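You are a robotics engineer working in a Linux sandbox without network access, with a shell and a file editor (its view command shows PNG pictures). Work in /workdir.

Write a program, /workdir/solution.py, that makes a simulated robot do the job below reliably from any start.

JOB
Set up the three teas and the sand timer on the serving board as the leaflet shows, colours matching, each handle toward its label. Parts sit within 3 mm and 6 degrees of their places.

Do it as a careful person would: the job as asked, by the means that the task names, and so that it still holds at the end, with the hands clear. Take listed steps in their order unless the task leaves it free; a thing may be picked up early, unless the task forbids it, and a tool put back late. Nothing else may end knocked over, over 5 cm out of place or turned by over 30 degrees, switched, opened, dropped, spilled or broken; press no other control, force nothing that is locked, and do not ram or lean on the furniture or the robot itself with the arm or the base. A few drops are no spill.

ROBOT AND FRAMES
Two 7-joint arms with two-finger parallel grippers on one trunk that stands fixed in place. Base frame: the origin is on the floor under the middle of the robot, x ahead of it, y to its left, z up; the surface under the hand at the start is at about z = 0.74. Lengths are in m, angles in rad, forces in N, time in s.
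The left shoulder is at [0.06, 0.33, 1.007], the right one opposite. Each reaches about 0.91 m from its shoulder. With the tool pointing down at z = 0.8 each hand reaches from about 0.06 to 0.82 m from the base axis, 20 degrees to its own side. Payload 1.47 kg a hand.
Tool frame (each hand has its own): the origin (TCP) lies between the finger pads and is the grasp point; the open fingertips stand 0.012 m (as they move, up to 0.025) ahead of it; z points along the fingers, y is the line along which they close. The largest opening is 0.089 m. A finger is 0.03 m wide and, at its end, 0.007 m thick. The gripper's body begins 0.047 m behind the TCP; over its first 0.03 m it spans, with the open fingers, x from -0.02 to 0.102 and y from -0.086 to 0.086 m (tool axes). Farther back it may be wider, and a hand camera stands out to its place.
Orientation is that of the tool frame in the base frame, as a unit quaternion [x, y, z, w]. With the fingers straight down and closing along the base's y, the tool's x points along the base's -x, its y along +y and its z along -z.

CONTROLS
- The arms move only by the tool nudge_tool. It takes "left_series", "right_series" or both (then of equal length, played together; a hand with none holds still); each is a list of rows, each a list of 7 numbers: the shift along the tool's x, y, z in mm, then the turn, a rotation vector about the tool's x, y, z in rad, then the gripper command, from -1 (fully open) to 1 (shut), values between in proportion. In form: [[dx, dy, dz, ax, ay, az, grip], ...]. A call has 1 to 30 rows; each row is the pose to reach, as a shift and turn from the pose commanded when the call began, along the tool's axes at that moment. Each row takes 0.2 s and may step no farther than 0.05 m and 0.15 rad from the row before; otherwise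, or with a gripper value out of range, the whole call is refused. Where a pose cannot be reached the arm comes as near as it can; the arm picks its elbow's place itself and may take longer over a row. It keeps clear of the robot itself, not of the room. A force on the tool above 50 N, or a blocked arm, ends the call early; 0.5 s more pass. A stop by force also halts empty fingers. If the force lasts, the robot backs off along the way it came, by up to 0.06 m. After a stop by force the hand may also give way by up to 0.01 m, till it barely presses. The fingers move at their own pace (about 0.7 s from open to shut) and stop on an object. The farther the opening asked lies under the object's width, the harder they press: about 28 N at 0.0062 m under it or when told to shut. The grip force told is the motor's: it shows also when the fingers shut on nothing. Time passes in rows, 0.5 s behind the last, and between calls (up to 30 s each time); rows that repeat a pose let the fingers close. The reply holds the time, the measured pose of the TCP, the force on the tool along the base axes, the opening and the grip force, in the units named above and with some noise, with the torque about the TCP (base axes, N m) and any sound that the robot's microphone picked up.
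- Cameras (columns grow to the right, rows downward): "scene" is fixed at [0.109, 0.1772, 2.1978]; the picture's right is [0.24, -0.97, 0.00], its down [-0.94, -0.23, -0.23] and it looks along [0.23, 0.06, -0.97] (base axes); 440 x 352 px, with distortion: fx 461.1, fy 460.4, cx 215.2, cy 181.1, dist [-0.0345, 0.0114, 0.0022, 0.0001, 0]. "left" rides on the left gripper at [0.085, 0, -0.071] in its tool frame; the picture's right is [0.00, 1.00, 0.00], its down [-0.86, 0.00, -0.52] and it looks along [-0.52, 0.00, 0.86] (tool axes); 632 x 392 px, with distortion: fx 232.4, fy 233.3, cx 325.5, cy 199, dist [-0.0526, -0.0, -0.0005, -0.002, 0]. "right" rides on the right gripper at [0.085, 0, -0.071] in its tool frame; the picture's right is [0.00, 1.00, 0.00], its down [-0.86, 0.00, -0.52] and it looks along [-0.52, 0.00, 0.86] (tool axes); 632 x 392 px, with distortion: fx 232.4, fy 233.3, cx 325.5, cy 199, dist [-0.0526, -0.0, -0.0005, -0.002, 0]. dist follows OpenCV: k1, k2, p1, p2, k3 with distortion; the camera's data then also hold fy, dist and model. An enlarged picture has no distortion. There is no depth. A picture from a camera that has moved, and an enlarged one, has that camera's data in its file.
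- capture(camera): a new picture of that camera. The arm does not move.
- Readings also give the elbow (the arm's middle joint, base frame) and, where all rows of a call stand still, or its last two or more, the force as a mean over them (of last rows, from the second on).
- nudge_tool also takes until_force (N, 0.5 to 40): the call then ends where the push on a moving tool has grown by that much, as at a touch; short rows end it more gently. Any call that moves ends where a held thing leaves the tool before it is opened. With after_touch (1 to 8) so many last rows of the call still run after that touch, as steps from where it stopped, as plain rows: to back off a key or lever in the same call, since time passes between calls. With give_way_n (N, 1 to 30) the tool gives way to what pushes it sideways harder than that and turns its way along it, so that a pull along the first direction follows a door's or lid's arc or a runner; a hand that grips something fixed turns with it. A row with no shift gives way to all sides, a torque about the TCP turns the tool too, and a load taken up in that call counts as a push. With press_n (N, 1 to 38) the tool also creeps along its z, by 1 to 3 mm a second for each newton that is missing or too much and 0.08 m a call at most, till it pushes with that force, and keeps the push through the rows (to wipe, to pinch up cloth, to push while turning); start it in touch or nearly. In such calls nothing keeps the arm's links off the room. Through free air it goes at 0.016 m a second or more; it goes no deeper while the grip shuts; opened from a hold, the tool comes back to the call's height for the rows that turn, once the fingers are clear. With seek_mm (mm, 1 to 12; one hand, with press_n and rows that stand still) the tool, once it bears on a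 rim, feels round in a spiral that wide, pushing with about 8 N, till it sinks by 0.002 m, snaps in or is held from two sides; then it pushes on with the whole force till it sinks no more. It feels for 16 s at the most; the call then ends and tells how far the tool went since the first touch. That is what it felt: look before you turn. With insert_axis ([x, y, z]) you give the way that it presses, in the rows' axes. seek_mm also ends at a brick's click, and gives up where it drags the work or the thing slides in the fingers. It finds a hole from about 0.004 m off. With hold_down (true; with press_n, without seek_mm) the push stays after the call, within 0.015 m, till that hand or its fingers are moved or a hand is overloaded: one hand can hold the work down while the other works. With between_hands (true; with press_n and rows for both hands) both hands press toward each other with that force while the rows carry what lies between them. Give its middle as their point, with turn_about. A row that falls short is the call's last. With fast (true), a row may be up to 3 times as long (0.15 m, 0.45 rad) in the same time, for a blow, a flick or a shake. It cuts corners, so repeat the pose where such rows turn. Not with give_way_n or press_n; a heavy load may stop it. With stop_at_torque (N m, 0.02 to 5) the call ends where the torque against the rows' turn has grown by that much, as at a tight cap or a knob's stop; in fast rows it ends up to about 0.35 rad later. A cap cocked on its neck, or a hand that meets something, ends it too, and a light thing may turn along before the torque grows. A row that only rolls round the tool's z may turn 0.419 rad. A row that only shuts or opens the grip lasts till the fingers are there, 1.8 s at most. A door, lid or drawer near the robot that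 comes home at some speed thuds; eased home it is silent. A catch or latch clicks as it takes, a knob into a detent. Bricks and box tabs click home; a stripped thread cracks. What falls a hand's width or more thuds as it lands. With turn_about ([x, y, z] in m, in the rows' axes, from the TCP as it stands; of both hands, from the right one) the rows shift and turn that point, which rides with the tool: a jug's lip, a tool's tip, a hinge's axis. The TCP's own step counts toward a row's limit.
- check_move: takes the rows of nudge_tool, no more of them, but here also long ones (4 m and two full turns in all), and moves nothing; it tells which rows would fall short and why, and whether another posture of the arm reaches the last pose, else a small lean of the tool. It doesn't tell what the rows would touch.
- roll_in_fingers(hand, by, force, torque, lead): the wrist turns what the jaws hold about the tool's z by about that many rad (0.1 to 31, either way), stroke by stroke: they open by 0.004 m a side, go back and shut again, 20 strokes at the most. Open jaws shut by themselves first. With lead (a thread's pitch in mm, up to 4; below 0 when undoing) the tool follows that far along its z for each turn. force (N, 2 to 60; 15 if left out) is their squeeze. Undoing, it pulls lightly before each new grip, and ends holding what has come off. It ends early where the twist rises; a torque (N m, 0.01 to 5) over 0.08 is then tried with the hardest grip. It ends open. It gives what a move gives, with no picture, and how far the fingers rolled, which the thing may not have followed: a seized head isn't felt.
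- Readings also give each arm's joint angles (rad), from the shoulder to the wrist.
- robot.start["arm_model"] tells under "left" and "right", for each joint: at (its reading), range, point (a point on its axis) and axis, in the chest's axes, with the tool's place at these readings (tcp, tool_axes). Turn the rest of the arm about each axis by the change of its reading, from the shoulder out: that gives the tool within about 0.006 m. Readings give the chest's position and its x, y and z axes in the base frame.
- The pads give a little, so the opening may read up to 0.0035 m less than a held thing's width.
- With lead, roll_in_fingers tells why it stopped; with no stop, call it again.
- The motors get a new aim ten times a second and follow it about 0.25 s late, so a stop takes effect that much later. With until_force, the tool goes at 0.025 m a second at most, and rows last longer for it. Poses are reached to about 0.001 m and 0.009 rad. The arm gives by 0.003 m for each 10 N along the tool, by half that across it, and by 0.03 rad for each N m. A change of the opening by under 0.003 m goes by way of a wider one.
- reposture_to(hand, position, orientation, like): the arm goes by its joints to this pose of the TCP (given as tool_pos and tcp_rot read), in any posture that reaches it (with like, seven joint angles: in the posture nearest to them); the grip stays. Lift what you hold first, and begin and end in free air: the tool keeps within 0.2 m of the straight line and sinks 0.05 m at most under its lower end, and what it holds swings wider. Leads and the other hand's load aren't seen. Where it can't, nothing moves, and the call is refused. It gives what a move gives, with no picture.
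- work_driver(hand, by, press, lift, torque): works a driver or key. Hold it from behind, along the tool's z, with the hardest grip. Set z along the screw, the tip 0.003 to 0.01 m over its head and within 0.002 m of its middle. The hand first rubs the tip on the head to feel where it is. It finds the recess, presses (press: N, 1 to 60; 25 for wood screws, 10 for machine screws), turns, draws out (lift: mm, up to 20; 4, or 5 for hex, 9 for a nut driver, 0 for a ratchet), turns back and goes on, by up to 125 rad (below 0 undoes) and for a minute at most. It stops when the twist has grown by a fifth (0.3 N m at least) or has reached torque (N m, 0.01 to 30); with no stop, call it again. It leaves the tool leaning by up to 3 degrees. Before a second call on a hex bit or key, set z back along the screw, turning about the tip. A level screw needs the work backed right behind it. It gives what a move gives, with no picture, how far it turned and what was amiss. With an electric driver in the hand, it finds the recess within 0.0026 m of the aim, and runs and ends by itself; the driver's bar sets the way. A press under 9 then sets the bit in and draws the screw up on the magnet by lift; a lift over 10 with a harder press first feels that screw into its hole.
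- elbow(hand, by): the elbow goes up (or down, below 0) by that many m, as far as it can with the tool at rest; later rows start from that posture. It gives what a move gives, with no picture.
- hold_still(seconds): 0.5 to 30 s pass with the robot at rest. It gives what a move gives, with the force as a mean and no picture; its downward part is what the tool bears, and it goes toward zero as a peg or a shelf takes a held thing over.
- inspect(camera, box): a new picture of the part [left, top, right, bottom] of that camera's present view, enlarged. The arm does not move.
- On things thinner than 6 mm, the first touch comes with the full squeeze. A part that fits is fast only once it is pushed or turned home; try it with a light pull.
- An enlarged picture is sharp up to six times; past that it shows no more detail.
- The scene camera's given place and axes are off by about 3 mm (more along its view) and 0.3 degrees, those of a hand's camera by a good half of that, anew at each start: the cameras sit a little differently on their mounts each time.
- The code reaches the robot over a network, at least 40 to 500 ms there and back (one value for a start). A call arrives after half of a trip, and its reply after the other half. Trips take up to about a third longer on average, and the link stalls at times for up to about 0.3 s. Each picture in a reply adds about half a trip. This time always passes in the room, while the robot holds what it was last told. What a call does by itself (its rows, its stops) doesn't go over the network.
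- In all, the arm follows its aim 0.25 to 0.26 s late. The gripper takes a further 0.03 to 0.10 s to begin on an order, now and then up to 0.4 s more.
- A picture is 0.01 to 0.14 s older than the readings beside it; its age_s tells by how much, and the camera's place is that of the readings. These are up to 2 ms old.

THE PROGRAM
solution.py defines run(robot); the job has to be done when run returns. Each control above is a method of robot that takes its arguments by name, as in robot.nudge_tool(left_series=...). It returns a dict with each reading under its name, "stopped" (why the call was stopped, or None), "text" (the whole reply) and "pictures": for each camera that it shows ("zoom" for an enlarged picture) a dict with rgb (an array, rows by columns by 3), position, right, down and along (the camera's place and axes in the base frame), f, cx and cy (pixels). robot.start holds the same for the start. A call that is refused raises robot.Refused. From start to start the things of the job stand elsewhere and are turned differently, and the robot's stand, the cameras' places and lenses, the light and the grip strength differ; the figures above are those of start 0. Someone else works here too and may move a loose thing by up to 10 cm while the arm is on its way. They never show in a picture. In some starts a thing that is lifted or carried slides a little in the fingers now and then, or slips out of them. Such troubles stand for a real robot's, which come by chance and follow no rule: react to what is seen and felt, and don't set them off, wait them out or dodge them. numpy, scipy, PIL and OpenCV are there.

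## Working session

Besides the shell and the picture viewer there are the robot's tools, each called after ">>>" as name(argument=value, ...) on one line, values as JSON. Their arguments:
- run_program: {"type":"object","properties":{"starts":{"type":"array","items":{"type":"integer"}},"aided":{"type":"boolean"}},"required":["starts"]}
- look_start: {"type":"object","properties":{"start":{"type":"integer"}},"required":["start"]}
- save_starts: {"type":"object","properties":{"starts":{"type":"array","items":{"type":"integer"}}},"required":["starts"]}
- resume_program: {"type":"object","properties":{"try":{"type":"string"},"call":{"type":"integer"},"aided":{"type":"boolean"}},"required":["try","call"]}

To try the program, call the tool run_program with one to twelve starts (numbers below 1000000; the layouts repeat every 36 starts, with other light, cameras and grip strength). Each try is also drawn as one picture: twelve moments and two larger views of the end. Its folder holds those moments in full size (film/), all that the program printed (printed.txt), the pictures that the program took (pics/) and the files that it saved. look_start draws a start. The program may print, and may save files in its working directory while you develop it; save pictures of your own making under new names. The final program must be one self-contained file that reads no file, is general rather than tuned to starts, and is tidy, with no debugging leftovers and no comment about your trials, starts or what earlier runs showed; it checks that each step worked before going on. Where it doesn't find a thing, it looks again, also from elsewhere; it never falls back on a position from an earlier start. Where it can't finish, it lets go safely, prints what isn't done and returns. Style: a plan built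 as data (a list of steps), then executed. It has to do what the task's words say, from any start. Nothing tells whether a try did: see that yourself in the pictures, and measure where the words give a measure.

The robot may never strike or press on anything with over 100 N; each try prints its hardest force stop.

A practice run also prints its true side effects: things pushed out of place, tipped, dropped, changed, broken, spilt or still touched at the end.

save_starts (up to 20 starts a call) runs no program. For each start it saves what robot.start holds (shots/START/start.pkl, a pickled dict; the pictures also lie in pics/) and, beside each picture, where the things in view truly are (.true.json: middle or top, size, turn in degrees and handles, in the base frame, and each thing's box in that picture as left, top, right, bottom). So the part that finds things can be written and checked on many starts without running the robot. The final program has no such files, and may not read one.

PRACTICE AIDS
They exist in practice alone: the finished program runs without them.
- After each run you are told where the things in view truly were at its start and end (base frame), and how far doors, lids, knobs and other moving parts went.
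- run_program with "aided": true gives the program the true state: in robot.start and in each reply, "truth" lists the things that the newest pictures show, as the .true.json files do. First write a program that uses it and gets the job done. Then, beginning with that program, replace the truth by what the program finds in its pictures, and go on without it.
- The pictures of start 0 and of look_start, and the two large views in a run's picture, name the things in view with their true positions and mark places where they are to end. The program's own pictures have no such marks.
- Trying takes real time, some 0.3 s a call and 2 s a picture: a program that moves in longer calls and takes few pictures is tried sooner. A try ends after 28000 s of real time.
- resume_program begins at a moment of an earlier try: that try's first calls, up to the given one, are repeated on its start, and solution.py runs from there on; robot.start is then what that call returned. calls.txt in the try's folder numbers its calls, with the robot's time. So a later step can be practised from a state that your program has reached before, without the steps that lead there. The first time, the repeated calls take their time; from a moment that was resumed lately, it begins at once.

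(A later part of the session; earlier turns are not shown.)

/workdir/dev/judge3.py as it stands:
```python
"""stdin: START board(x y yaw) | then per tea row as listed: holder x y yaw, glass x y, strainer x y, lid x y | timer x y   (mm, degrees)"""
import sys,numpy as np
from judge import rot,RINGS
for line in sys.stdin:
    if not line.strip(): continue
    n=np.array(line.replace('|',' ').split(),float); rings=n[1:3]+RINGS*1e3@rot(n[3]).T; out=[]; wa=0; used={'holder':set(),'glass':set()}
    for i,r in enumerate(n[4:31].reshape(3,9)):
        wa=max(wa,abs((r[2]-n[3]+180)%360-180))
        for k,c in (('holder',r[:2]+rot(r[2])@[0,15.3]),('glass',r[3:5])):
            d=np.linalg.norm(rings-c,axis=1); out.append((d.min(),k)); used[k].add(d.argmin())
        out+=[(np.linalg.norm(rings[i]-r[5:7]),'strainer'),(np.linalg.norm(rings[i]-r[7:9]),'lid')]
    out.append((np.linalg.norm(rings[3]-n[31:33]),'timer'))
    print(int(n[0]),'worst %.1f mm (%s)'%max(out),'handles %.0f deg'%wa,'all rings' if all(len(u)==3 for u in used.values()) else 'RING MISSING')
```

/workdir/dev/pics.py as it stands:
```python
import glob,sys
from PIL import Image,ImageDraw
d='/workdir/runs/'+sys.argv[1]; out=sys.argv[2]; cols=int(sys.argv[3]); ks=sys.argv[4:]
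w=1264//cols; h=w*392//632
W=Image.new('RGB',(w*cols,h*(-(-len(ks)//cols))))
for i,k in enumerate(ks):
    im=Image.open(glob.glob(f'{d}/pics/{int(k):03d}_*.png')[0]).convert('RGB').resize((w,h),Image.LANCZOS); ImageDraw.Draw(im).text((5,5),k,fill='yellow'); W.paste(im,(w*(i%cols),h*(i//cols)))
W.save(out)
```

>>> run_program(starts=[143,148,149,150,151,153,154])

```text
start 143: the program ran to its end; ended at 1027 s after 655 calls; force stops 0; side effects: none; picture: runs/036_start143/film.png
truly, at the start (base frame, m): serving board middle [0.587, 0.118, 0.75], turned -103.0 degrees; glass holder middle [0.546, 0.541, 0.772], turned -14.0 degrees; tea glass middle [0.438, 0.484, 0.789], turned 91.0 degrees; black strainer middle [0.502, -0.279, 0.769], turned 162.0 degrees; black strainer lid middle [0.399, 0.332, 0.753], turned -12.0 degrees; glass holder middle [0.667, 0.416, 0.772], turned 55.0 degrees; tea glass middle [0.493, -0.129, 0.789], turned -67.0 degrees; green strainer middle [0.5, 0.366, 0.769], turned -39.0 degrees; green strainer lid middle [0.397, -0.034, 0.753], turned 72.0 degrees; glass holder middle [0.546, -0.393, 0.772], turned 75.0 degrees; tea glass middle [0.644, -0.204, 0.789], turned 143.0 degrees; pink strainer middle [0.417, 0.078, 0.769], turned -71.0 degrees; pink strainer lid middle [0.298, 0.203, 0.753], turned 150.0 degrees; sand timer middle [0.333, -0.123, 0.778], turned 6.0 degrees; tea leaflet middle [0.843, 0.064, 0.873], turned -89.0 degrees
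truly, at the end (base frame, m): serving board middle [0.587, 0.118, 0.75], turned -103.0 degrees; glass holder middle [0.617, 0.239, 0.784], turned -103.0 degrees; tea glass middle [0.587, 0.051, 0.817], turned -142.0 degrees; black strainer middle [0.631, 0.235, 0.85], turned -161.0 degrees; black strainer lid middle [0.632, 0.236, 0.886], turned -26.0 degrees; glass holder middle [0.595, 0.146, 0.784], turned -103.0 degrees; tea glass middle [0.631, 0.235, 0.817], turned -30.0 degrees; green strainer middle [0.61, 0.143, 0.85], turned -144.0 degrees; green strainer lid middle [0.61, 0.144, 0.886], turned 99.0 degrees; glass holder middle [0.573, 0.054, 0.784], turned -103.0 degrees; tea glass middle [0.609, 0.142, 0.817], turned 170.0 degrees; pink strainer middle [0.588, 0.05, 0.85], turned -84.0 degrees; pink strainer lid middle [0.588, 0.05, 0.886], turned 117.0 degrees; sand timer middle [0.572, -0.026, 0.79], turned 3.0 degrees
glass on ring 1: the glass slipped out of the fingers
glass on ring 3: the green strainer is not where it was

start 148: the program ran to its end; ended at 769 s after 531 calls; force stops 0; side effects: none; picture: runs/036_start148/film.png
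truly, at the start (base frame, m): serving board middle [0.604, 0.219, 0.75], turned -89.0 degrees; glass holder middle [0.797, 0.524, 0.772], turned 172.0 degrees; tea glass middle [0.64, 0.509, 0.789], turned -48.0 degrees; black strainer middle [0.451, -0.106, 0.769], turned 29.0 degrees; black strainer lid middle [0.405, 0.41, 0.753], turned 66.0 degrees; glass holder middle [0.501, 0.545, 0.772], turned -162.0 degrees; tea glass middle [0.683, -0.049, 0.789], turned -114.0 degrees; green strainer middle [0.599, 0.686, 0.769], turned -112.0 degrees; green strainer lid middle [0.738, 0.258, 0.753], turned 78.0 degrees; glass holder middle [0.584, -0.265, 0.772], turned -178.0 degrees; tea glass middle [0.434, -0.234, 0.789], turned 8.0 degrees; pink strainer middle [0.589, -0.065, 0.769], turned 113.0 degrees; pink strainer lid middle [0.463, 0.194, 0.753], turned -59.0 degrees; sand timer middle [0.428, 0.27, 0.778], turned -142.0 degrees
truly, at the end (base frame, m): serving board middle [0.604, 0.219, 0.75], turned -89.0 degrees; glass holder middle [0.603, 0.344, 0.784], turned -89.0 degrees; tea glass middle [0.621, 0.25, 0.817], turned -97.0 degrees; black strainer middle [0.619, 0.344, 0.85], turned 109.0 degrees; black strainer lid middle [0.619, 0.344, 0.886], turned 57.0 degrees; glass holder middle [0.605, 0.249, 0.784], turned -90.0 degrees; tea glass middle [0.619, 0.344, 0.817], turned -83.0 degrees; green strainer middle [0.621, 0.249, 0.85], turned -143.0 degrees; green strainer lid middle [0.62, 0.249, 0.886], turned 79.0 degrees; glass holder middle [0.607, 0.154, 0.784], turned -90.0 degrees; tea glass middle [0.622, 0.154, 0.817], turned 19.0 degrees; pink strainer middle [0.622, 0.154, 0.85], turned 124.0 degrees; pink strainer lid middle [0.622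, 0.154, 0.886], turned -59.0 degrees; sand timer middle [0.622, 0.075, 0.79], turned 159.0 degrees
holder on ring 2: the glass is not where it was
green strainer on ring 2: the green strainer slipped out of the fingers

start 149: the program ran to its end; ended at 802 s after 503 calls; force stops 0; side effects: none; picture: runs/036_start149/film.png
truly, at the start (base frame, m): serving board middle [0.595, 0.141, 0.75], turned -92.0 degrees; glass holder middle [0.61, 0.433, 0.772], turned -157.0 degrees; tea glass middle [0.468, 0.391, 0.789], turned -15.0 degrees; black strainer middle [0.771, -0.185, 0.769], turned 108.0 degrees; black strainer lid middle [0.751, 0.437, 0.753], turned -108.0 degrees; glass holder middle [0.441, 0.547, 0.772], turned 41.0 degrees; tea glass middle [0.749, 0.069, 0.789], turned -15.0 degrees; green strainer middle [0.739, 0.215, 0.769], turned -123.0 degrees; green strainer lid middle [0.397, 0.043, 0.753], turned 83.0 degrees; glass holder middle [0.689, -0.307, 0.772], turned 137.0 degrees; tea glass middle [0.495, -0.338, 0.789], turned 92.0 degrees; pink strainer middle [0.573, -0.153, 0.769], turned 177.0 degrees; pink strainer lid middle [0.436, 0.274, 0.753], turned 27.0 degrees; sand timer middle [0.472, 0.094, 0.778], turned 99.0 degrees
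truly, at the end (base frame, m): serving board middle [0.595, 0.141, 0.75], turned -92.0 degrees; glass holder middle [0.6, 0.267, 0.784], turned -92.0 degrees; tea glass middle [0.616, 0.266, 0.817], turned -27.0 degrees; black strainer middle [0.615, 0.266, 0.85], turned 117.0 degrees; black strainer lid middle [0.615, 0.266, 0.886], turned -119.0 degrees; glass holder middle [0.597, 0.171, 0.784], turned -92.0 degrees; tea glass middle [0.613, 0.171, 0.817], turned -47.0 degrees; green strainer middle [0.612, 0.171, 0.85], turned -144.0 degrees; green strainer lid middle [0.612, 0.171, 0.886], turned 91.0 degrees; glass holder middle [0.595, 0.076, 0.784], turned -92.0 degrees; tea glass middle [0.61, 0.076, 0.817], turned 130.0 degrees; pink strainer middle [0.609, 0.076, 0.85], turned -164.0 degrees; pink strainer lid middle [0.609, 0.076, 0.886], turned 15.0 degrees; sand timer middle [0.606, -0.002, 0.79], turned 67.0 degrees

start 150: the program ran to its end; ended at 894 s after 518 calls; force stops 0; side effects: none; picture: runs/036_start150/film.png
truly, at the start (base frame, m): serving board middle [0.656, 0.065, 0.75], turned 68.0 degrees; glass holder middle [0.798, 0.34, 0.772], turned 65.0 degrees; tea glass middle [0.506, 0.437, 0.789], turned -81.0 degrees; black strainer middle [0.395, -0.066, 0.769], turned -99.0 degrees; black strainer lid middle [0.441, 0.224, 0.753], turned 90.0 degrees; glass holder middle [0.61, 0.458, 0.772], turned -54.0 degrees; tea glass middle [0.792, -0.251, 0.789], turned -71.0 degrees; green strainer middle [0.424, 0.31, 0.769], turned -67.0 degrees; green strainer lid middle [0.453, 0.147, 0.753], turned -69.0 degrees; glass holder middle [0.559, -0.382, 0.772], turned -71.0 degrees; tea glass middle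 [0.625, -0.276, 0.789], turned 38.0 degrees; pink strainer middle [0.531, -0.202, 0.769], turned -101.0 degrees; pink strainer lid middle [0.457, 0.054, 0.753], turned 74.0 degrees; sand timer middle [0.407, -0.18, 0.778], turned -42.0 degrees
truly, at the end (base frame, m): serving board middle [0.656, 0.065, 0.75], turned 68.0 degrees; glass holder middle [0.643, 0.038, 0.784], turned 68.0 degrees; tea glass middle [0.665, 0.131, 0.817], turned -73.0 degrees; black strainer middle [0.592, -0.044, 0.85], turned -111.0 degrees; black strainer lid middle [0.593, -0.044, 0.886], turned 78.0 degrees; glass holder middle [0.679, 0.126, 0.784], turned 68.0 degrees; tea glass middle [0.63, 0.044, 0.817], turned -43.0 degrees; green strainer middle [0.629, 0.044, 0.85], turned -119.0 degrees; green strainer lid middle [0.63, 0.044, 0.886], turned -61.0 degrees; glass holder middle [0.607, -0.05, 0.784], turned 68.0 degrees; tea glass middle [0.593, -0.044, 0.817], turned 55.0 degrees; pink strainer middle [0.666, 0.131, 0.85], turned -43.0 degrees; pink strainer lid middle [0.666, 0.131, 0.886], turned 82.0 degrees; sand timer middle [0.694, 0.203, 0.79], turned 75.0 degrees

start 151: the program ran to its end; ended at 687 s after 475 calls; force stops 0; side effects: none; picture: runs/036_start151/film.png
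truly, at the start (base frame, m): serving board middle [0.527, 0.203, 0.75], turned -94.0 degrees; glass holder middle [0.528, 0.486, 0.772], turned -84.0 degrees; tea glass middle [0.669, 0.571, 0.789], turned -10.0 degrees; black strainer middle [0.372, -0.089, 0.769], turned -163.0 degrees; black strainer lid middle [0.442, 0.596, 0.753], turned 0.0 degrees; glass holder middle [0.433, 0.691, 0.772], turned -52.0 degrees; tea glass middle [0.678, 0.033, 0.789], turned 117.0 degrees; green strainer middle [0.364, 0.47, 0.769], turned 178.0 degrees; green strainer lid middle [0.402, -0.192, 0.753], turned 87.0 degrees; glass holder middle [0.62, -0.218, 0.772], turned 15.0 degrees; tea glass middle [0.575, -0.05, 0.789], turned 65.0 degrees; pink strainer middle [0.687, 0.189, 0.769], turned -156.0 degrees; pink strainer lid middle [0.36, 0.049, 0.753], turned -124.0 degrees; sand timer middle [0.332, 0.215, 0.778], turned -41.0 degrees; tea leaflet middle [0.849, 0.255, 0.873], turned -91.0 degrees
truly, at the end (base frame, m): serving board middle [0.527, 0.203, 0.75], turned -94.0 degrees; glass holder middle [0.537, 0.328, 0.784], turned -95.0 degrees; tea glass middle [0.545, 0.232, 0.817], turned -78.0 degrees; black strainer middle [0.553, 0.327, 0.85], turned -118.0 degrees; black strainer lid middle [0.553, 0.327, 0.886], turned -34.0 degrees; glass holder middle [0.53, 0.233, 0.784], turned -95.0 degrees; tea glass middle [0.538, 0.137, 0.817], turned 92.0 degrees; green strainer middle [0.546, 0.232, 0.85], turned 124.0 degrees; green strainer lid middle [0.545, 0.232, 0.886], turned 133.0 degrees; glass holder middle [0.523, 0.138, 0.784], turned -94.0 degrees; tea glass middle [0.553, 0.327, 0.817], turned 97.0 degrees; pink strainer middle [0.538,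 0.137, 0.85], turned 179.0 degrees; pink strainer lid middle [0.538, 0.137, 0.886], turned -106.0 degrees; sand timer middle [0.533, 0.059, 0.79], turned -95.0 degrees

start 153: the program ran to its end; ended at 1157 s after 736 calls; force stops 0; side effects: none; picture: runs/036_start153/film.png
truly, at the start (base frame, m): serving board middle [0.596, 0.201, 0.75], turned -81.0 degrees; glass holder middle [0.435, 0.22, 0.772], turned 173.0 degrees; tea glass middle [0.435, 0.584, 0.789], turned -157.0 degrees; black strainer middle [0.316, 0.043, 0.769], turned 84.0 degrees; black strainer lid middle [0.507, 0.436, 0.753], turned -3.0 degrees; glass holder middle [0.829, 0.593, 0.772], turned 21.0 degrees; tea glass middle [0.487, -0.221, 0.789], turned 152.0 degrees; green strainer middle [0.676, 0.658, 0.769], turned 80.0 degrees; green strainer lid middle [0.421, 0.07, 0.753], turned 36.0 degrees; glass holder middle [0.717, -0.062, 0.772], turned 58.0 degrees; tea glass middle [0.569, -0.085, 0.789], turned 0.0 degrees; pink strainer middle [0.349, -0.133, 0.769], turned -55.0 degrees; pink strainer lid middle [0.333, 0.127, 0.753], turned 93.0 degrees; sand timer middle [0.352, 0.304, 0.778], turned 163.0 degrees; tea leaflet middle [0.84, 0.274, 0.873], turned -84.0 degrees
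truly, at the end (base frame, m): serving board middle [0.596, 0.201, 0.75], turned -81.0 degrees; glass holder middle [0.577, 0.324, 0.784], turned -81.0 degrees; tea glass middle [0.607, 0.232, 0.817], turned 142.0 degrees; black strainer middle [0.592, 0.326, 0.85], turned 133.0 degrees; black strainer lid middle [0.592, 0.327, 0.886], turned -14.0 degrees; glass holder middle [0.592, 0.23, 0.784], turned -81.0 degrees; tea glass middle [0.592, 0.326, 0.817], turned -159.0 degrees; green strainer middle [0.608, 0.232, 0.85], turned 29.0 degrees; green strainer lid middle [0.608, 0.232, 0.886], turned 65.0 degrees; glass holder middle [0.608, 0.136, 0.784], turned -81.0 degrees; tea glass middle [0.623, 0.138, 0.817], turned 9.0 degrees; pink strainer middle [0.623, 0.139, 0.85], turned -16.0 degrees; pink strainer lid middle [0.622, 0.139, 0.886], turned 114.0 degrees; sand timer middle [0.635, 0.061, 0.79], turned -154.0 degrees
timer on ring 4: the timer slipped out of the fingers
timer on ring 4: the timer slipped out of the fingers
timer on ring 4: the timer is not where it was

start 154: the program ran to its end; ended at 876 s after 544 calls; force stops 0; side effects: none; picture: runs/036_start154/film.png
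truly, at the start (base frame, m): serving board middle [0.575, 0.189, 0.75], turned -86.0 degrees; glass holder middle [0.766, 0.636, 0.772], turned 56.0 degrees; tea glass middle [0.719, 0.311, 0.789], turned -15.0 degrees; black strainer middle [0.523, -0.081, 0.769], turned 122.0 degrees; black strainer lid middle [0.699, 0.438, 0.753], turned -57.0 degrees; glass holder middle [0.63, 0.554, 0.772], turned -45.0 degrees; tea glass middle [0.74, 0.048, 0.789], turned 25.0 degrees; green strainer middle [0.488, 0.497, 0.769], turned 57.0 degrees; green strainer lid middle [0.409, 0.201, 0.753], turned -175.0 degrees; glass holder middle [0.76, -0.173, 0.772], turned 104.0 degrees; tea glass middle [0.466, -0.18, 0.789], turned 31.0 degrees; pink strainer middle [0.403, 0.047, 0.769], turned 56.0 degrees; pink strainer lid middle [0.412, 0.297, 0.753], turned 1.0 degrees; sand timer middle [0.655, -0.258, 0.778], turned 145.0 degrees
truly, at the end (base frame, m): serving board middle [0.575, 0.189, 0.75], turned -86.0 degrees; glass holder middle [0.58, 0.124, 0.784], turned -87.0 degrees; tea glass middle [0.589, 0.22, 0.817], turned -59.0 degrees; black strainer middle [0.584, 0.314, 0.85], turned 167.0 degrees; black strainer lid middle [0.584, 0.314, 0.886], turned -74.0 degrees; glass holder middle [0.568, 0.314, 0.784], turned -86.0 degrees; tea glass middle [0.595, 0.125, 0.817], turned -1.0 degrees; green strainer middle [0.589, 0.22, 0.85], turned 11.0 degrees; green strainer lid middle [0.59, 0.22, 0.886], turned -171.0 degrees; glass holder middle [0.573, 0.219, 0.784], turned -86.0 degrees; tea glass middle [0.583, 0.314, 0.817], turned 74.0 degrees; pink strainer middle [0.596, 0.124, 0.85], turned 70.0 degrees; pink strainer lid middle [0.596, 0.125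, 0.886], turned -16.0 degrees; sand timer middle [0.601, 0.047, 0.79], turned 79.0 degrees
holder on ring 2: the holder does not sit right
```

```bash
cd /workdir/dev && python judge3.py <<'EOF'
143 587 118 -103 | 617 239 -103 587 51 631 235 632 236 | 595 146 -103 631 235 610 143 610 144 | 573 54 -103 609 142 588 50 588 50 | 572 -26
148 604 219 -89 | 603 344 -89 621 250 619 344 619 344 | 605 249 -90 619 344 621 249 620 249 | 607 154 -90 622 154 622 154 622 154 | 622 75
149 595 141 -92 | 600 267 -92 616 266 615 266 615 266 | 597 171 -92 613 171 612 171 612 171 | 595 76 -92 610 76 609 76 609 76 | 606 -2
150 656 65 68 | 643 38 68 665 131 592 -44 593 -44 | 679 126 68 630 44 629 44 630 44 | 607 -50 68 593 -44 666 131 666 131 | 694 203
151 527 203 -94 | 537 328 -95 545 232 553 327 553 327 | 530 233 -95 538 137 546 232 545 232 | 523 138 -94 553 327 538 137 538 137 | 533 59
153 596 201 -81 | 577 324 -81 607 232 592 326 592 327 | 592 230 -81 592 326 608 232 608 232 | 608 136 -81 623 138 623 139 622 139 | 635 61
154 575 189 -86 | 580 124 -87 589 220 584 314 584 314 | 568 314 -86 595 125 589 220 590 220 | 573 219 -86 583 314 596 124 596 125 | 601 47
EOF
for d in ../runs/036_*; do echo -n "${d##*start} timer set-downs: "; ls $d/pics/*.png | sed 's/.*\///' | awk '/_(left|right)/{n=0;s=$0} /zoom/{n++} END{print n-6}'; done
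python pics.py 036_start153 ../v/a.png 3 $(ls ../runs/036_start153/pics/*.png | sed 's/.*\///; s/_.*//' | tail -6)
```

```text
143 worst 1.9 mm (timer) handles 0 deg all rings
148 worst 1.7 mm (glass) handles 1 deg all rings
149 worst 1.6 mm (holder) handles 0 deg all rings
150 worst 2.5 mm (strainer) handles 0 deg all rings
151 worst 1.4 mm (strainer) handles 1 deg all rings
153 worst 1.7 mm (glass) handles 0 deg all rings
154 worst 1.9 mm (strainer) handles 1 deg all rings
143 timer set-downs: 1
148 timer set-downs: 1
149 timer set-downs: 1
150 timer set-downs: 1
151 timer set-downs: 1
153 timer set-downs: 1
154 timer set-downs: 3
```

>>> run_program(starts=[155,156,157,158,159,160,161])

```text
start 155: the program ran to its end; ended at 790 s after 535 calls; force stops 0; side effects: none; picture: runs/037_start155/film.png
truly, at the start (base frame, m): serving board middle [0.555, 0.15, 0.75], turned -90.0 degrees; glass holder middle [0.428, 0.266, 0.772], turned -6.0 degrees; tea glass middle [0.774, 0.527, 0.789], turned -44.0 degrees; black strainer middle [0.684, 0.041, 0.769], turned -120.0 degrees; black strainer lid middle [0.361, 0.366, 0.753], turned 175.0 degrees; glass holder middle [0.395, 0.538, 0.772], turned -140.0 degrees; tea glass middle [0.382, -0.046, 0.789], turned 31.0 degrees; green strainer middle [0.676, 0.327, 0.769], turned -6.0 degrees; green strainer lid middle [0.391, 0.051, 0.753], turned 11.0 degrees; glass holder middle [0.606, -0.11, 0.772], turned -108.0 degrees; tea glass middle [0.485, -0.164, 0.789], turned 36.0 degrees; pink strainer middle [0.359, -0.158, 0.769], turned 12.0 degrees; pink strainer lid middle [0.415, 0.158, 0.753], turned -92.0 degrees; sand timer middle [0.547, -0.301, 0.778], turned 14.0 degrees
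truly, at the end (base frame, m): serving board middle [0.555, 0.15, 0.75], turned -90.0 degrees; glass holder middle [0.557, 0.275, 0.784], turned -90.0 degrees; tea glass middle [0.572, 0.085, 0.817], turned -114.0 degrees; black strainer middle [0.572, 0.275, 0.85], turned -110.0 degrees; black strainer lid middle [0.572, 0.275, 0.886], turned 155.0 degrees; glass holder middle [0.556, 0.18, 0.784], turned -90.0 degrees; tea glass middle [0.572, 0.275, 0.817], turned 71.0 degrees; green strainer middle [0.571, 0.18, 0.85], turned -36.0 degrees; green strainer lid middle [0.572, 0.18, 0.886], turned 31.0 degrees; glass holder middle [0.557, 0.085, 0.784], turned -91.0 degrees; tea glass middle [0.572, 0.18, 0.817], turned 46.0 degrees; pink strainer middle [0.572, 0.085, 0.85], turned 42.0 degrees; pink strainer lid middle [0.572, 0.084, 0.886], turned -93.0 degrees; sand timer middle [0.571, 0.006, 0.79], turned -46.0 degrees
holder on ring 1: the holder slipped out of the fingers
holder on ring 3: the holder is not under the hand

start 156: the program ran to its end; ended at 808 s after 548 calls; force stops 0; side effects: none; picture: runs/037_start156/film.png
truly, at the start (base frame, m): serving board middle [0.589, 0.186, 0.75], turned -90.0 degrees; glass holder middle [0.584, 0.625, 0.772], turned 2.0 degrees; tea glass middle [0.81, 0.603, 0.789], turned 117.0 degrees; black strainer middle [0.549, -0.271, 0.769], turned -103.0 degrees; black strainer lid middle [0.745, 0.465, 0.753], turned -99.0 degrees; glass holder middle [0.438, 0.566, 0.772], turned 102.0 degrees; tea glass middle [0.756, -0.11, 0.789], turned 62.0 degrees; green strainer middle [0.436, 0.338, 0.769], turned 90.0 degrees; green strainer lid middle [0.411, 0.052, 0.753],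 turned -52.0 degrees; glass holder middle [0.561, -0.139, 0.772], turned -2.0 degrees; tea glass middle [0.445, -0.144, 0.789], turned -174.0 degrees; pink strainer middle [0.454, 0.21, 0.769], turned 3.0 degrees; pink strainer lid middle [0.583, 0.507, 0.753], turned 12.0 degrees; sand timer middle [0.476, -0.057, 0.778], turned 176.0 degrees
truly, at the end (base frame, m): serving board middle [0.589, 0.186, 0.75], turned -90.0 degrees; glass holder middle [0.59, 0.311, 0.784], turned -90.0 degrees; tea glass middle [0.606, 0.217, 0.817], turned 129.0 degrees; black strainer middle [0.607, 0.31, 0.85], turned -33.0 degrees; black strainer lid middle [0.607, 0.311, 0.886], turned -109.0 degrees; glass holder middle [0.589, 0.12, 0.784], turned -91.0 degrees; tea glass middle [0.604, 0.12, 0.817], turned 82.0 degrees; green strainer middle [0.606, 0.216, 0.85], turned 15.0 degrees; green strainer lid middle [0.606, 0.216, 0.886], turned -22.0 degrees; glass holder middle [0.59, 0.217, 0.784], turned -91.0 degrees; tea glass middle [0.606, 0.311, 0.817], turned -124.0 degrees; pink strainer middle [0.605, 0.121, 0.85], turned -8.0 degrees; pink strainer lid middle [0.605, 0.121, 0.886], turned -29.0 degrees; sand timer middle [0.605, 0.042, 0.79], turned 156.0 degrees
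green strainer on ring 2: the green strainer slipped out of the fingers

start 157: the program ran to its end; ended at 968 s after 519 calls; force stops 0; side effects: none; picture: runs/037_start157/film.png
truly, at the start (base frame, m): serving board middle [0.557, 0.111, 0.75], turned -83.0 degrees; glass holder middle [0.474, 0.382, 0.772], turned 178.0 degrees; tea glass middle [0.689, 0.496, 0.789], turned 33.0 degrees; black strainer middle [0.348, -0.25, 0.769], turned -78.0 degrees; black strainer lid middle [0.406, 0.159, 0.753], turned -86.0 degrees; glass holder middle [0.499, 0.541, 0.772], turned -25.0 degrees; tea glass middle [0.687, -0.313, 0.789], turned -119.0 degrees; green strainer middle [0.338, 0.386, 0.769], turned -119.0 degrees; green strainer lid middle [0.321, 0.04, 0.753], turned -145.0 degrees; glass holder middle [0.666, -0.185, 0.772], turned -143.0 degrees; tea glass middle [0.44, -0.131, 0.789], turned 109.0 degrees; pink strainer middle [0.506, -0.271, 0.769], turned -159.0 degrees; pink strainer lid middle [0.342, 0.263, 0.753], turned -112.0 degrees; sand timer middle [0.419, -0.398, 0.778], turned 109.0 degrees; tea leaflet middle [0.783, 0.171, 0.873], turned -96.0 degrees
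truly, at the end (base frame, m): serving board middle [0.557, 0.111, 0.75], turned -83.0 degrees; glass holder middle [0.554, 0.141, 0.784], turned -84.0 degrees; tea glass middle [0.569, 0.142, 0.817], turned -11.0 degrees; black strainer middle [0.559, 0.237, 0.85], turned -31.0 degrees; black strainer lid middle [0.56, 0.237, 0.886], turned -70.0 degrees; glass holder middle [0.544, 0.236, 0.784], turned -84.0 degrees; tea glass middle [0.581, 0.049, 0.817], turned -73.0 degrees; green strainer middle [0.569, 0.142, 0.85], turned -153.0 degrees; green strainer lid middle [0.569, 0.142, 0.886], turned -119.0 degrees; glass holder middle [0.565, 0.047, 0.784], turned -84.0 degrees; tea glass middle [0.559, 0.237, 0.817], turned 146.0 degrees; pink strainer middle [0.58, 0.048, 0.85], turned -132.0 degrees; pink strainer lid middle [0.58, 0.048, 0.886], turned -135.0 degrees; sand timer middle [0.59, -0.03, 0.79], turned 66.0 degrees

start 158: the program ran to its end; ended at 937 s after 560 calls; force stops 0; side effects: none; picture: runs/037_start158/film.png
truly, at the start (base frame, m): serving board middle [0.618, 0.111, 0.75], turned -87.0 degrees; glass holder middle [0.74, 0.389, 0.772], turned 159.0 degrees; tea glass middle [0.665, 0.547, 0.789], turned -111.0 degrees; black strainer middle [0.438, -0.157, 0.769], turned -148.0 degrees; black strainer lid middle [0.751, 0.271, 0.753], turned 84.0 degrees; glass holder middle [0.552, 0.449, 0.772], turned -160.0 degrees; tea glass middle [0.575, -0.248, 0.789], turned -179.0 degrees; green strainer middle [0.434, 0.455, 0.769], turned -54.0 degrees; green strainer lid middle [0.381, 0.2, 0.753], turned 174.0 degrees; glass holder middle [0.752, -0.186, 0.772], turned -8.0 degrees; tea glass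 middle [0.751, -0.006, 0.789], turned -96.0 degrees; pink strainer middle [0.469, 0.055, 0.769], turned 124.0 degrees; pink strainer lid middle [0.459, 0.247, 0.753], turned 90.0 degrees; sand timer middle [0.467, -0.06, 0.778], turned 42.0 degrees
truly, at the end (base frame, m): serving board middle [0.618, 0.111, 0.75], turned -87.0 degrees; glass holder middle [0.618, 0.14, 0.784], turned -87.0 degrees; tea glass middle [0.628, 0.236, 0.817], turned -131.0 degrees; black strainer middle [0.628, 0.236, 0.85], turned -115.0 degrees; black strainer lid middle [0.628, 0.236, 0.886], turned 107.0 degrees; glass holder middle [0.613, 0.235, 0.784], turned -87.0 degrees; tea glass middle [0.638, 0.047, 0.817], turned -156.0 degrees; green strainer middle [0.633, 0.141, 0.85], turned -101.0 degrees; green strainer lid middle [0.633, 0.142, 0.886], turned 177.0 degrees; glass holder middle [0.623, 0.046, 0.784], turned -88.0 degrees; tea glass middle [0.633, 0.141, 0.817], turned -83.0 degrees; pink strainer middle [0.638, 0.047, 0.85], turned 127.0 degrees; pink strainer lid middle [0.638, 0.047, 0.886], turned 73.0 degrees; sand timer middle [0.643, -0.032, 0.79], turned -45.0 degrees
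holder on ring 3: the holder does not sit right
glass on ring 1: the glass is not where it was

start 159: the program ran to its end; ended at 812 s after 532 calls; force stops 0; side effects: none; picture: runs/037_start159/film.png
truly, at the start (base frame, m): serving board middle [0.609, 0.079, 0.75], turned -92.0 degrees; glass holder middle [0.542, 0.593, 0.772], turned 129.0 degrees; tea glass middle [0.403, 0.388, 0.789], turned -132.0 degrees; black strainer middle [0.464, 0.166, 0.769], turned 148.0 degrees; black strainer lid middle [0.735, 0.357, 0.753], turned -154.0 degrees; glass holder middle [0.717, 0.529, 0.772], turned 71.0 degrees; tea glass middle [0.433, -0.307, 0.789], turned -14.0 degrees; green strainer middle [0.54, 0.453, 0.769], turned 177.0 degrees; green strainer lid middle [0.473, -0.025, 0.753], turned -40.0 degrees; glass holder middle [0.713, -0.264, 0.772], turned -108.0 degrees; tea glass middle [0.602, -0.324, 0.789], turned -130.0 degrees; pink strainer middle [0.793, -0.143, 0.769], turned 26.0 degrees; pink strainer lid middle [0.419, -0.143, 0.753], turned -20.0 degrees; sand timer middle [0.657, -0.151, 0.778], turned -178.0 degrees
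truly, at the end (base frame, m): serving board middle [0.609, 0.079, 0.75], turned -92.0 degrees; glass holder middle [0.609, 0.109, 0.784], turned -91.0 degrees; tea glass middle [0.629, 0.203, 0.817], turned -154.0 degrees; black strainer middle [0.629, 0.203, 0.85], turned 154.0 degrees; black strainer lid middle [0.629, 0.204, 0.886], turned -176.0 degrees; glass holder middle [0.614, 0.204, 0.784], turned -92.0 degrees; tea glass middle [0.623, 0.015, 0.817], turned 15.0 degrees; green strainer middle [0.625, 0.108, 0.85], turned 134.0 degrees; green strainer lid middle [0.625, 0.108, 0.886], turned -21.0 degrees; glass holder middle [0.607, 0.015, 0.784], turned -93.0 degrees; tea glass middle [0.625, 0.108, 0.817], turned -91.0 degrees; pink strainer middle [0.623, 0.014, 0.85], turned 54.0 degrees; pink strainer lid middle [0.623, 0.014, 0.886], turned -2.0 degrees; sand timer middle [0.621, -0.065, 0.79], turned 100.0 degrees

start 160: the program ran to its end; ended at 856 s after 548 calls; force stops 0; side effects: none; picture: runs/037_start160/film.png
truly, at the start (base frame, m): serving board middle [0.673, 0.205, 0.75], turned -85.0 degrees; glass holder middle [0.603, 0.636, 0.772], turned 9.0 degrees; tea glass middle [0.452, 0.431, 0.789], turned 130.0 degrees; black strainer middle [0.423, 0.037, 0.769], turned 70.0 degrees; black strainer lid middle [0.531, 0.098, 0.753], turned -158.0 degrees; glass holder middle [0.618, 0.511, 0.772], turned 25.0 degrees; tea glass middle [0.624, -0.242, 0.789], turned -104.0 degrees; green strainer middle [0.503, 0.543, 0.769], turned -68.0 degrees; green strainer lid middle [0.425, 0.329, 0.753], turned -145.0 degrees; glass holder middle [0.845, -0.177, 0.772], turned 67.0 degrees; tea glass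 middle [0.648, -0.045, 0.789], turned 55.0 degrees; pink strainer middle [0.517, -0.055, 0.769], turned 118.0 degrees; pink strainer lid middle [0.484, 0.211, 0.753], turned 130.0 degrees; sand timer middle [0.774, -0.089, 0.778], turned 48.0 degrees; tea leaflet middle [0.886, 0.225, 0.873], turned -86.0 degrees
truly, at the end (base frame, m): serving board middle [0.673, 0.205, 0.75], turned -85.0 degrees; glass holder middle [0.663, 0.33, 0.784], turned -85.0 degrees; tea glass middle [0.678, 0.331, 0.817], turned 125.0 degrees; black strainer middle [0.677, 0.332, 0.85], turned 114.0 degrees; black strainer lid middle [0.677, 0.331, 0.886], turned -124.0 degrees; glass holder middle [0.68, 0.14, 0.784], turned -85.0 degrees; tea glass middle [0.696, 0.142, 0.817], turned -29.0 degrees; green strainer middle [0.686, 0.237, 0.85], turned -124.0 degrees; green strainer lid middle [0.686, 0.237, 0.886], turned -150.0 degrees; glass holder middle [0.671, 0.236, 0.784], turned -85.0 degrees; tea glass middle [0.686, 0.236, 0.817], turned 40.0 degrees; pink strainer middle [0.695, 0.142, 0.85], turned 144.0 degrees; pink strainer lid middle [0.695, 0.142, 0.886], turned 135.0 degrees; sand timer middle [0.702, 0.064, 0.79], turned 93.0 degrees
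holder on ring 2: the holder is not where it was

start 161: the program ran to its end; ended at 936 s after 550 calls; force stops 0; side effects: none; picture: runs/037_start161/film.png
truly, at the start (base frame, m): serving board middle [0.675, 0.168, 0.75], turned -95.0 degrees; glass holder middle [0.498, 0.361, 0.772], turned 53.0 degrees; tea glass middle [0.887, 0.412, 0.789], turned -178.0 degrees; black strainer middle [0.517, -0.156, 0.769], turned 32.0 degrees; black strainer lid middle [0.551, 0.467, 0.753], turned 23.0 degrees; glass holder middle [0.738, 0.463, 0.772], turned -60.0 degrees; tea glass middle [0.638, -0.074, 0.789], turned 68.0 degrees; green strainer middle [0.65, 0.587, 0.769], turned -165.0 degrees; green strainer lid middle [0.422, 0.102, 0.753], turned -87.0 degrees; glass holder middle [0.82, -0.208, 0.772], turned -3.0 degrees; tea glass middle [0.669, -0.171, 0.789], turned -35.0 degrees; pink strainer middle [0.532, 0.057, 0.769], turned -120.0 degrees; pink strainer lid middle [0.474, 0.262, 0.753], turned 172.0 degrees; sand timer middle [0.705, -0.263, 0.778], turned -156.0 degrees
truly, at the end (base frame, m): serving board middle [0.675, 0.168, 0.75], turned -95.0 degrees; glass holder middle [0.678, 0.198, 0.784], turned -93.0 degrees; tea glass middle [0.702, 0.291, 0.817], turned 147.0 degrees; black strainer middle [0.702, 0.291, 0.85], turned 77.0 degrees; black strainer lid middle [0.702, 0.291, 0.886], turned -2.0 degrees; glass holder middle [0.687, 0.292, 0.784], turned -96.0 degrees; tea glass middle [0.694, 0.196, 0.817], turned 133.0 degrees; green strainer middle [0.694, 0.196, 0.85], turned 139.0 degrees; green strainer lid middle [0.694, 0.196, 0.886], turned -72.0 degrees; glass holder middle [0.669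, 0.103, 0.784], turned -98.0 degrees; tea glass middle [0.685, 0.101, 0.817], turned -10.0 degrees; pink strainer middle [0.684, 0.102, 0.85], turned -125.0 degrees; pink strainer lid middle [0.684, 0.101, 0.886], turned 166.0 degrees; sand timer middle [0.676, 0.024, 0.79], turned -122.0 degrees
```

```bash
cd /workdir && md5sum solution.py dev/final_036.txt && wc -l solution.py && cd dev && python judge3.py <<EOF
155 555 150 -90 | 557 275 -90 572 85 572 275 572 275 | 556 180 -90 572 275 571 180 572 180 | 557 85 -91 572 180 572 85 572 84 | 571 6
156 589 186 -90 | 590 311 -90 606 217 607 310 607 311 | 589 120 -91 604 120 606 216 606 216 | 590 217 -91 606 311 605 121 605 121 | 605 42
157 557 111 -83 | 554 141 -84 569 142 559 237 560 237 | 544 236 -84 581 49 569 142 569 142 | 565 47 -84 559 237 580 48 580 48 | 590 -30
158 618 111 -87 | 618 140 -87 628 236 628 236 628 236 | 613 235 -87 638 47 633 141 633 142 | 623 46 -88 633 141 638 47 638 47 | 643 -32
159 609 79 -92 | 609 109 -91 629 203 629 203 629 204 | 614 204 -92 623 15 625 108 625 108 | 607 15 -93 625 108 623 14 623 14 | 621 -65
160 673 205 -85 | 663 330 -85 678 331 677 332 677 331 | 680 140 -85 696 142 686 237 686 237 | 671 236 -85 686 236 695 142 695 142 | 702 64
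161 675 168 -95 | 678 198 -93 702 291 702 291 702 291 | 687 292 -96 694 196 694 196 694 196 | 669 103 -98 685 101 684 102 684 101 | 676 24
EOF
ls /workdir/runs | tail -20; ls /workdir/runs/037_start161
```

```text
1b46edcb9b7c3b2a823d5b83bb62b0a2  solution.py
1b46edcb9b7c3b2a823d5b83bb62b0a2  dev/final_036.txt
1911 solution.py
155 worst 1.4 mm (lid) handles 1 deg all rings
156 worst 2.2 mm (strainer) handles 1 deg all rings
157 worst 2.4 mm (lid) handles 1 deg all rings
158 worst 1.9 mm (timer) handles 1 deg all rings
159 worst 1.8 mm (holder) handles 1 deg all rings
160 worst 1.5 mm (strainer) handles 0 deg all rings
161 worst 2.5 mm (timer) handles 3 deg all rings
035_start142
035_start143
035_start144
035_start145
035_start146
035_start147
036_start143
036_start148
036_start149
036_start150
036_start151
036_start153
036_start154
037_start155
037_start156
037_start157
037_start158
037_start159
037_start160
037_start161
calls.txt
film
film.png
pics
printed.txt
solution.py
```

View /workdir/v/a.png

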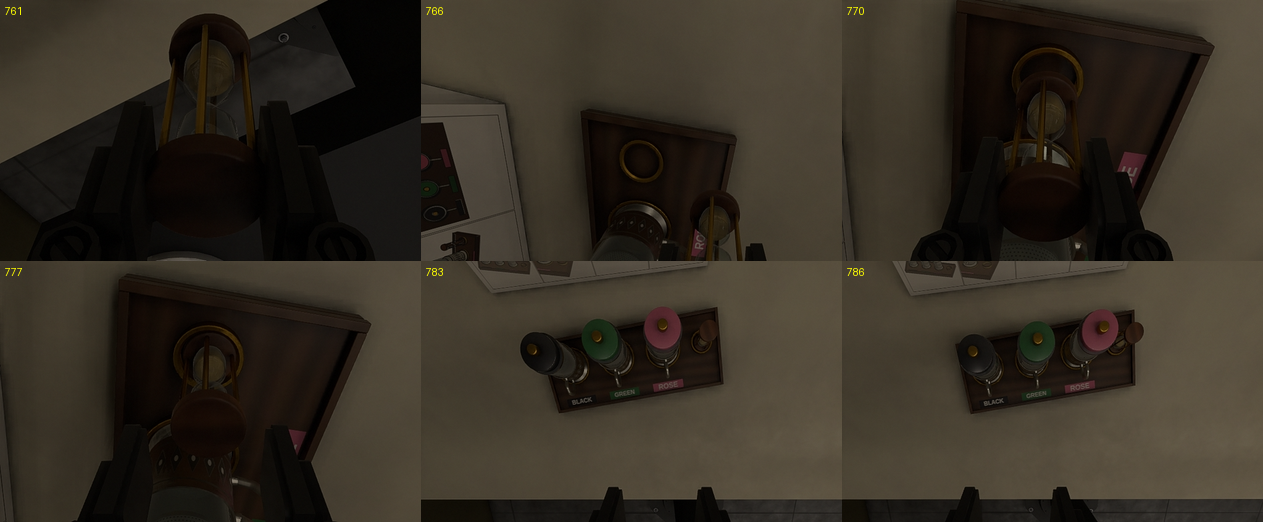

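```bash
cd /workdir/runs && for d in 036_* 037_*; do echo "== $d $(md5sum < $d/solution.py | cut -c1-8)"; cat $d/printed.txt | cut -c1-200 | tail -15; done
```

```text
== 036_start143 1b46edcb
glass on ring 1: the glass slipped out of the fingers
glass on ring 3: the green strainer is not where it was
== 036_start148 1b46edcb
holder on ring 2: the glass is not where it was
green strainer on ring 2: the green strainer slipped out of the fingers
== 036_start149 1b46edcb
== 036_start150 1b46edcb
== 036_start151 1b46edcb
== 036_start153 1b46edcb
timer on ring 4: the timer slipped out of the fingers
timer on ring 4: the timer slipped out of the fingers
timer on ring 4: the timer is not where it was
== 036_start154 1b46edcb
holder on ring 2: the holder does not sit right
== 037_start155 1b46edcb
holder on ring 1: the holder slipped out of the fingers
holder on ring 3: the holder is not under the hand
== 037_start156 1b46edcb
green strainer on ring 2: the green strainer slipped out of the fingers
== 037_start157 1b46edcb
== 037_start158 1b46edcb
holder on ring 3: the holder does not sit right
glass on ring 1: the glass is not where it was
== 037_start159 1b46edcb
== 037_start160 1b46edcb
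holder on ring 2: the holder is not where it was
== 037_start161 1b46edcb
```

View /workdir/runs/037_start161/film.png

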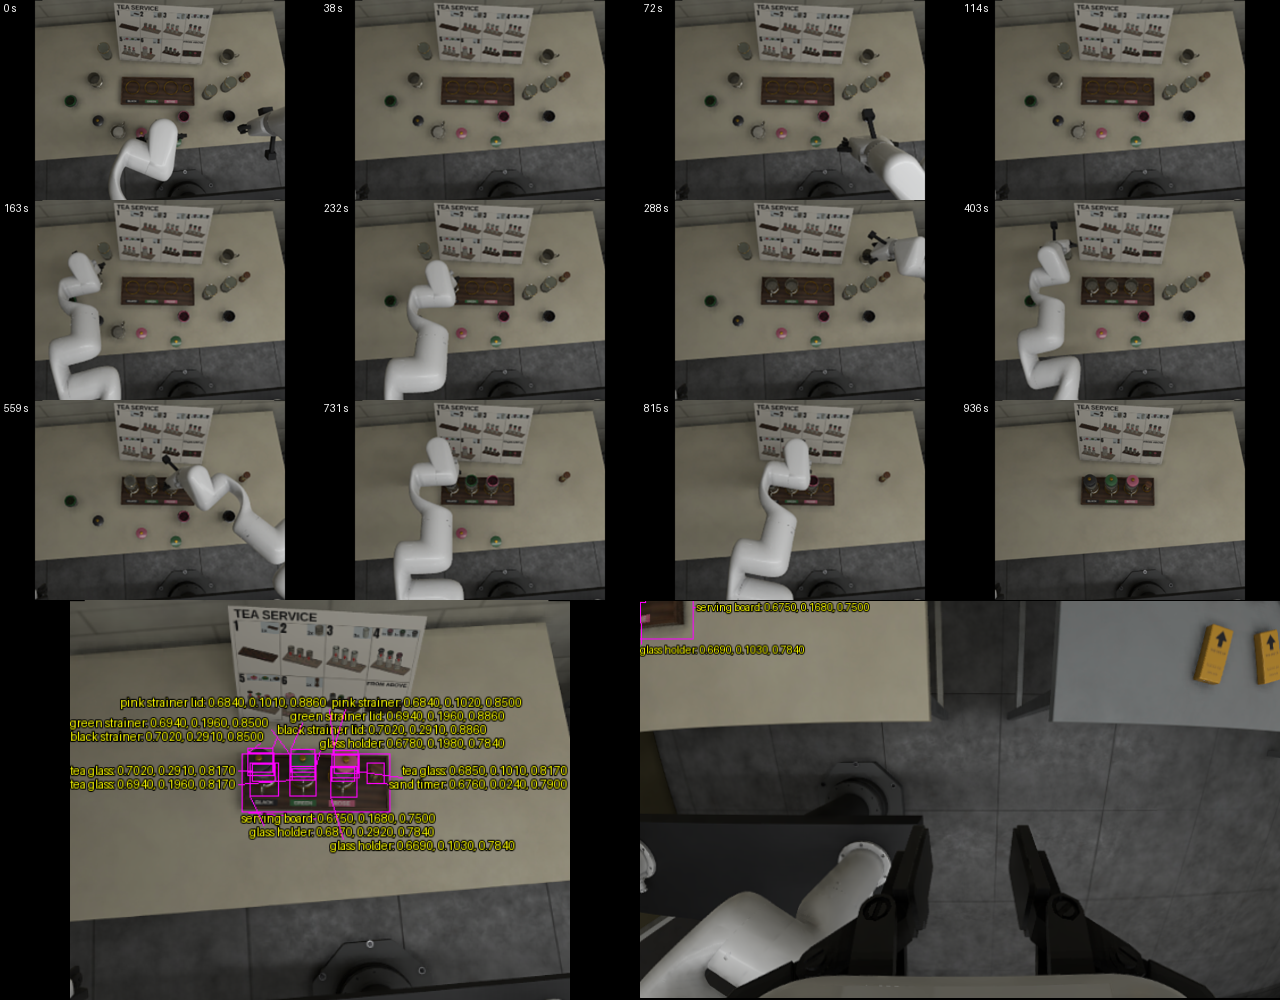

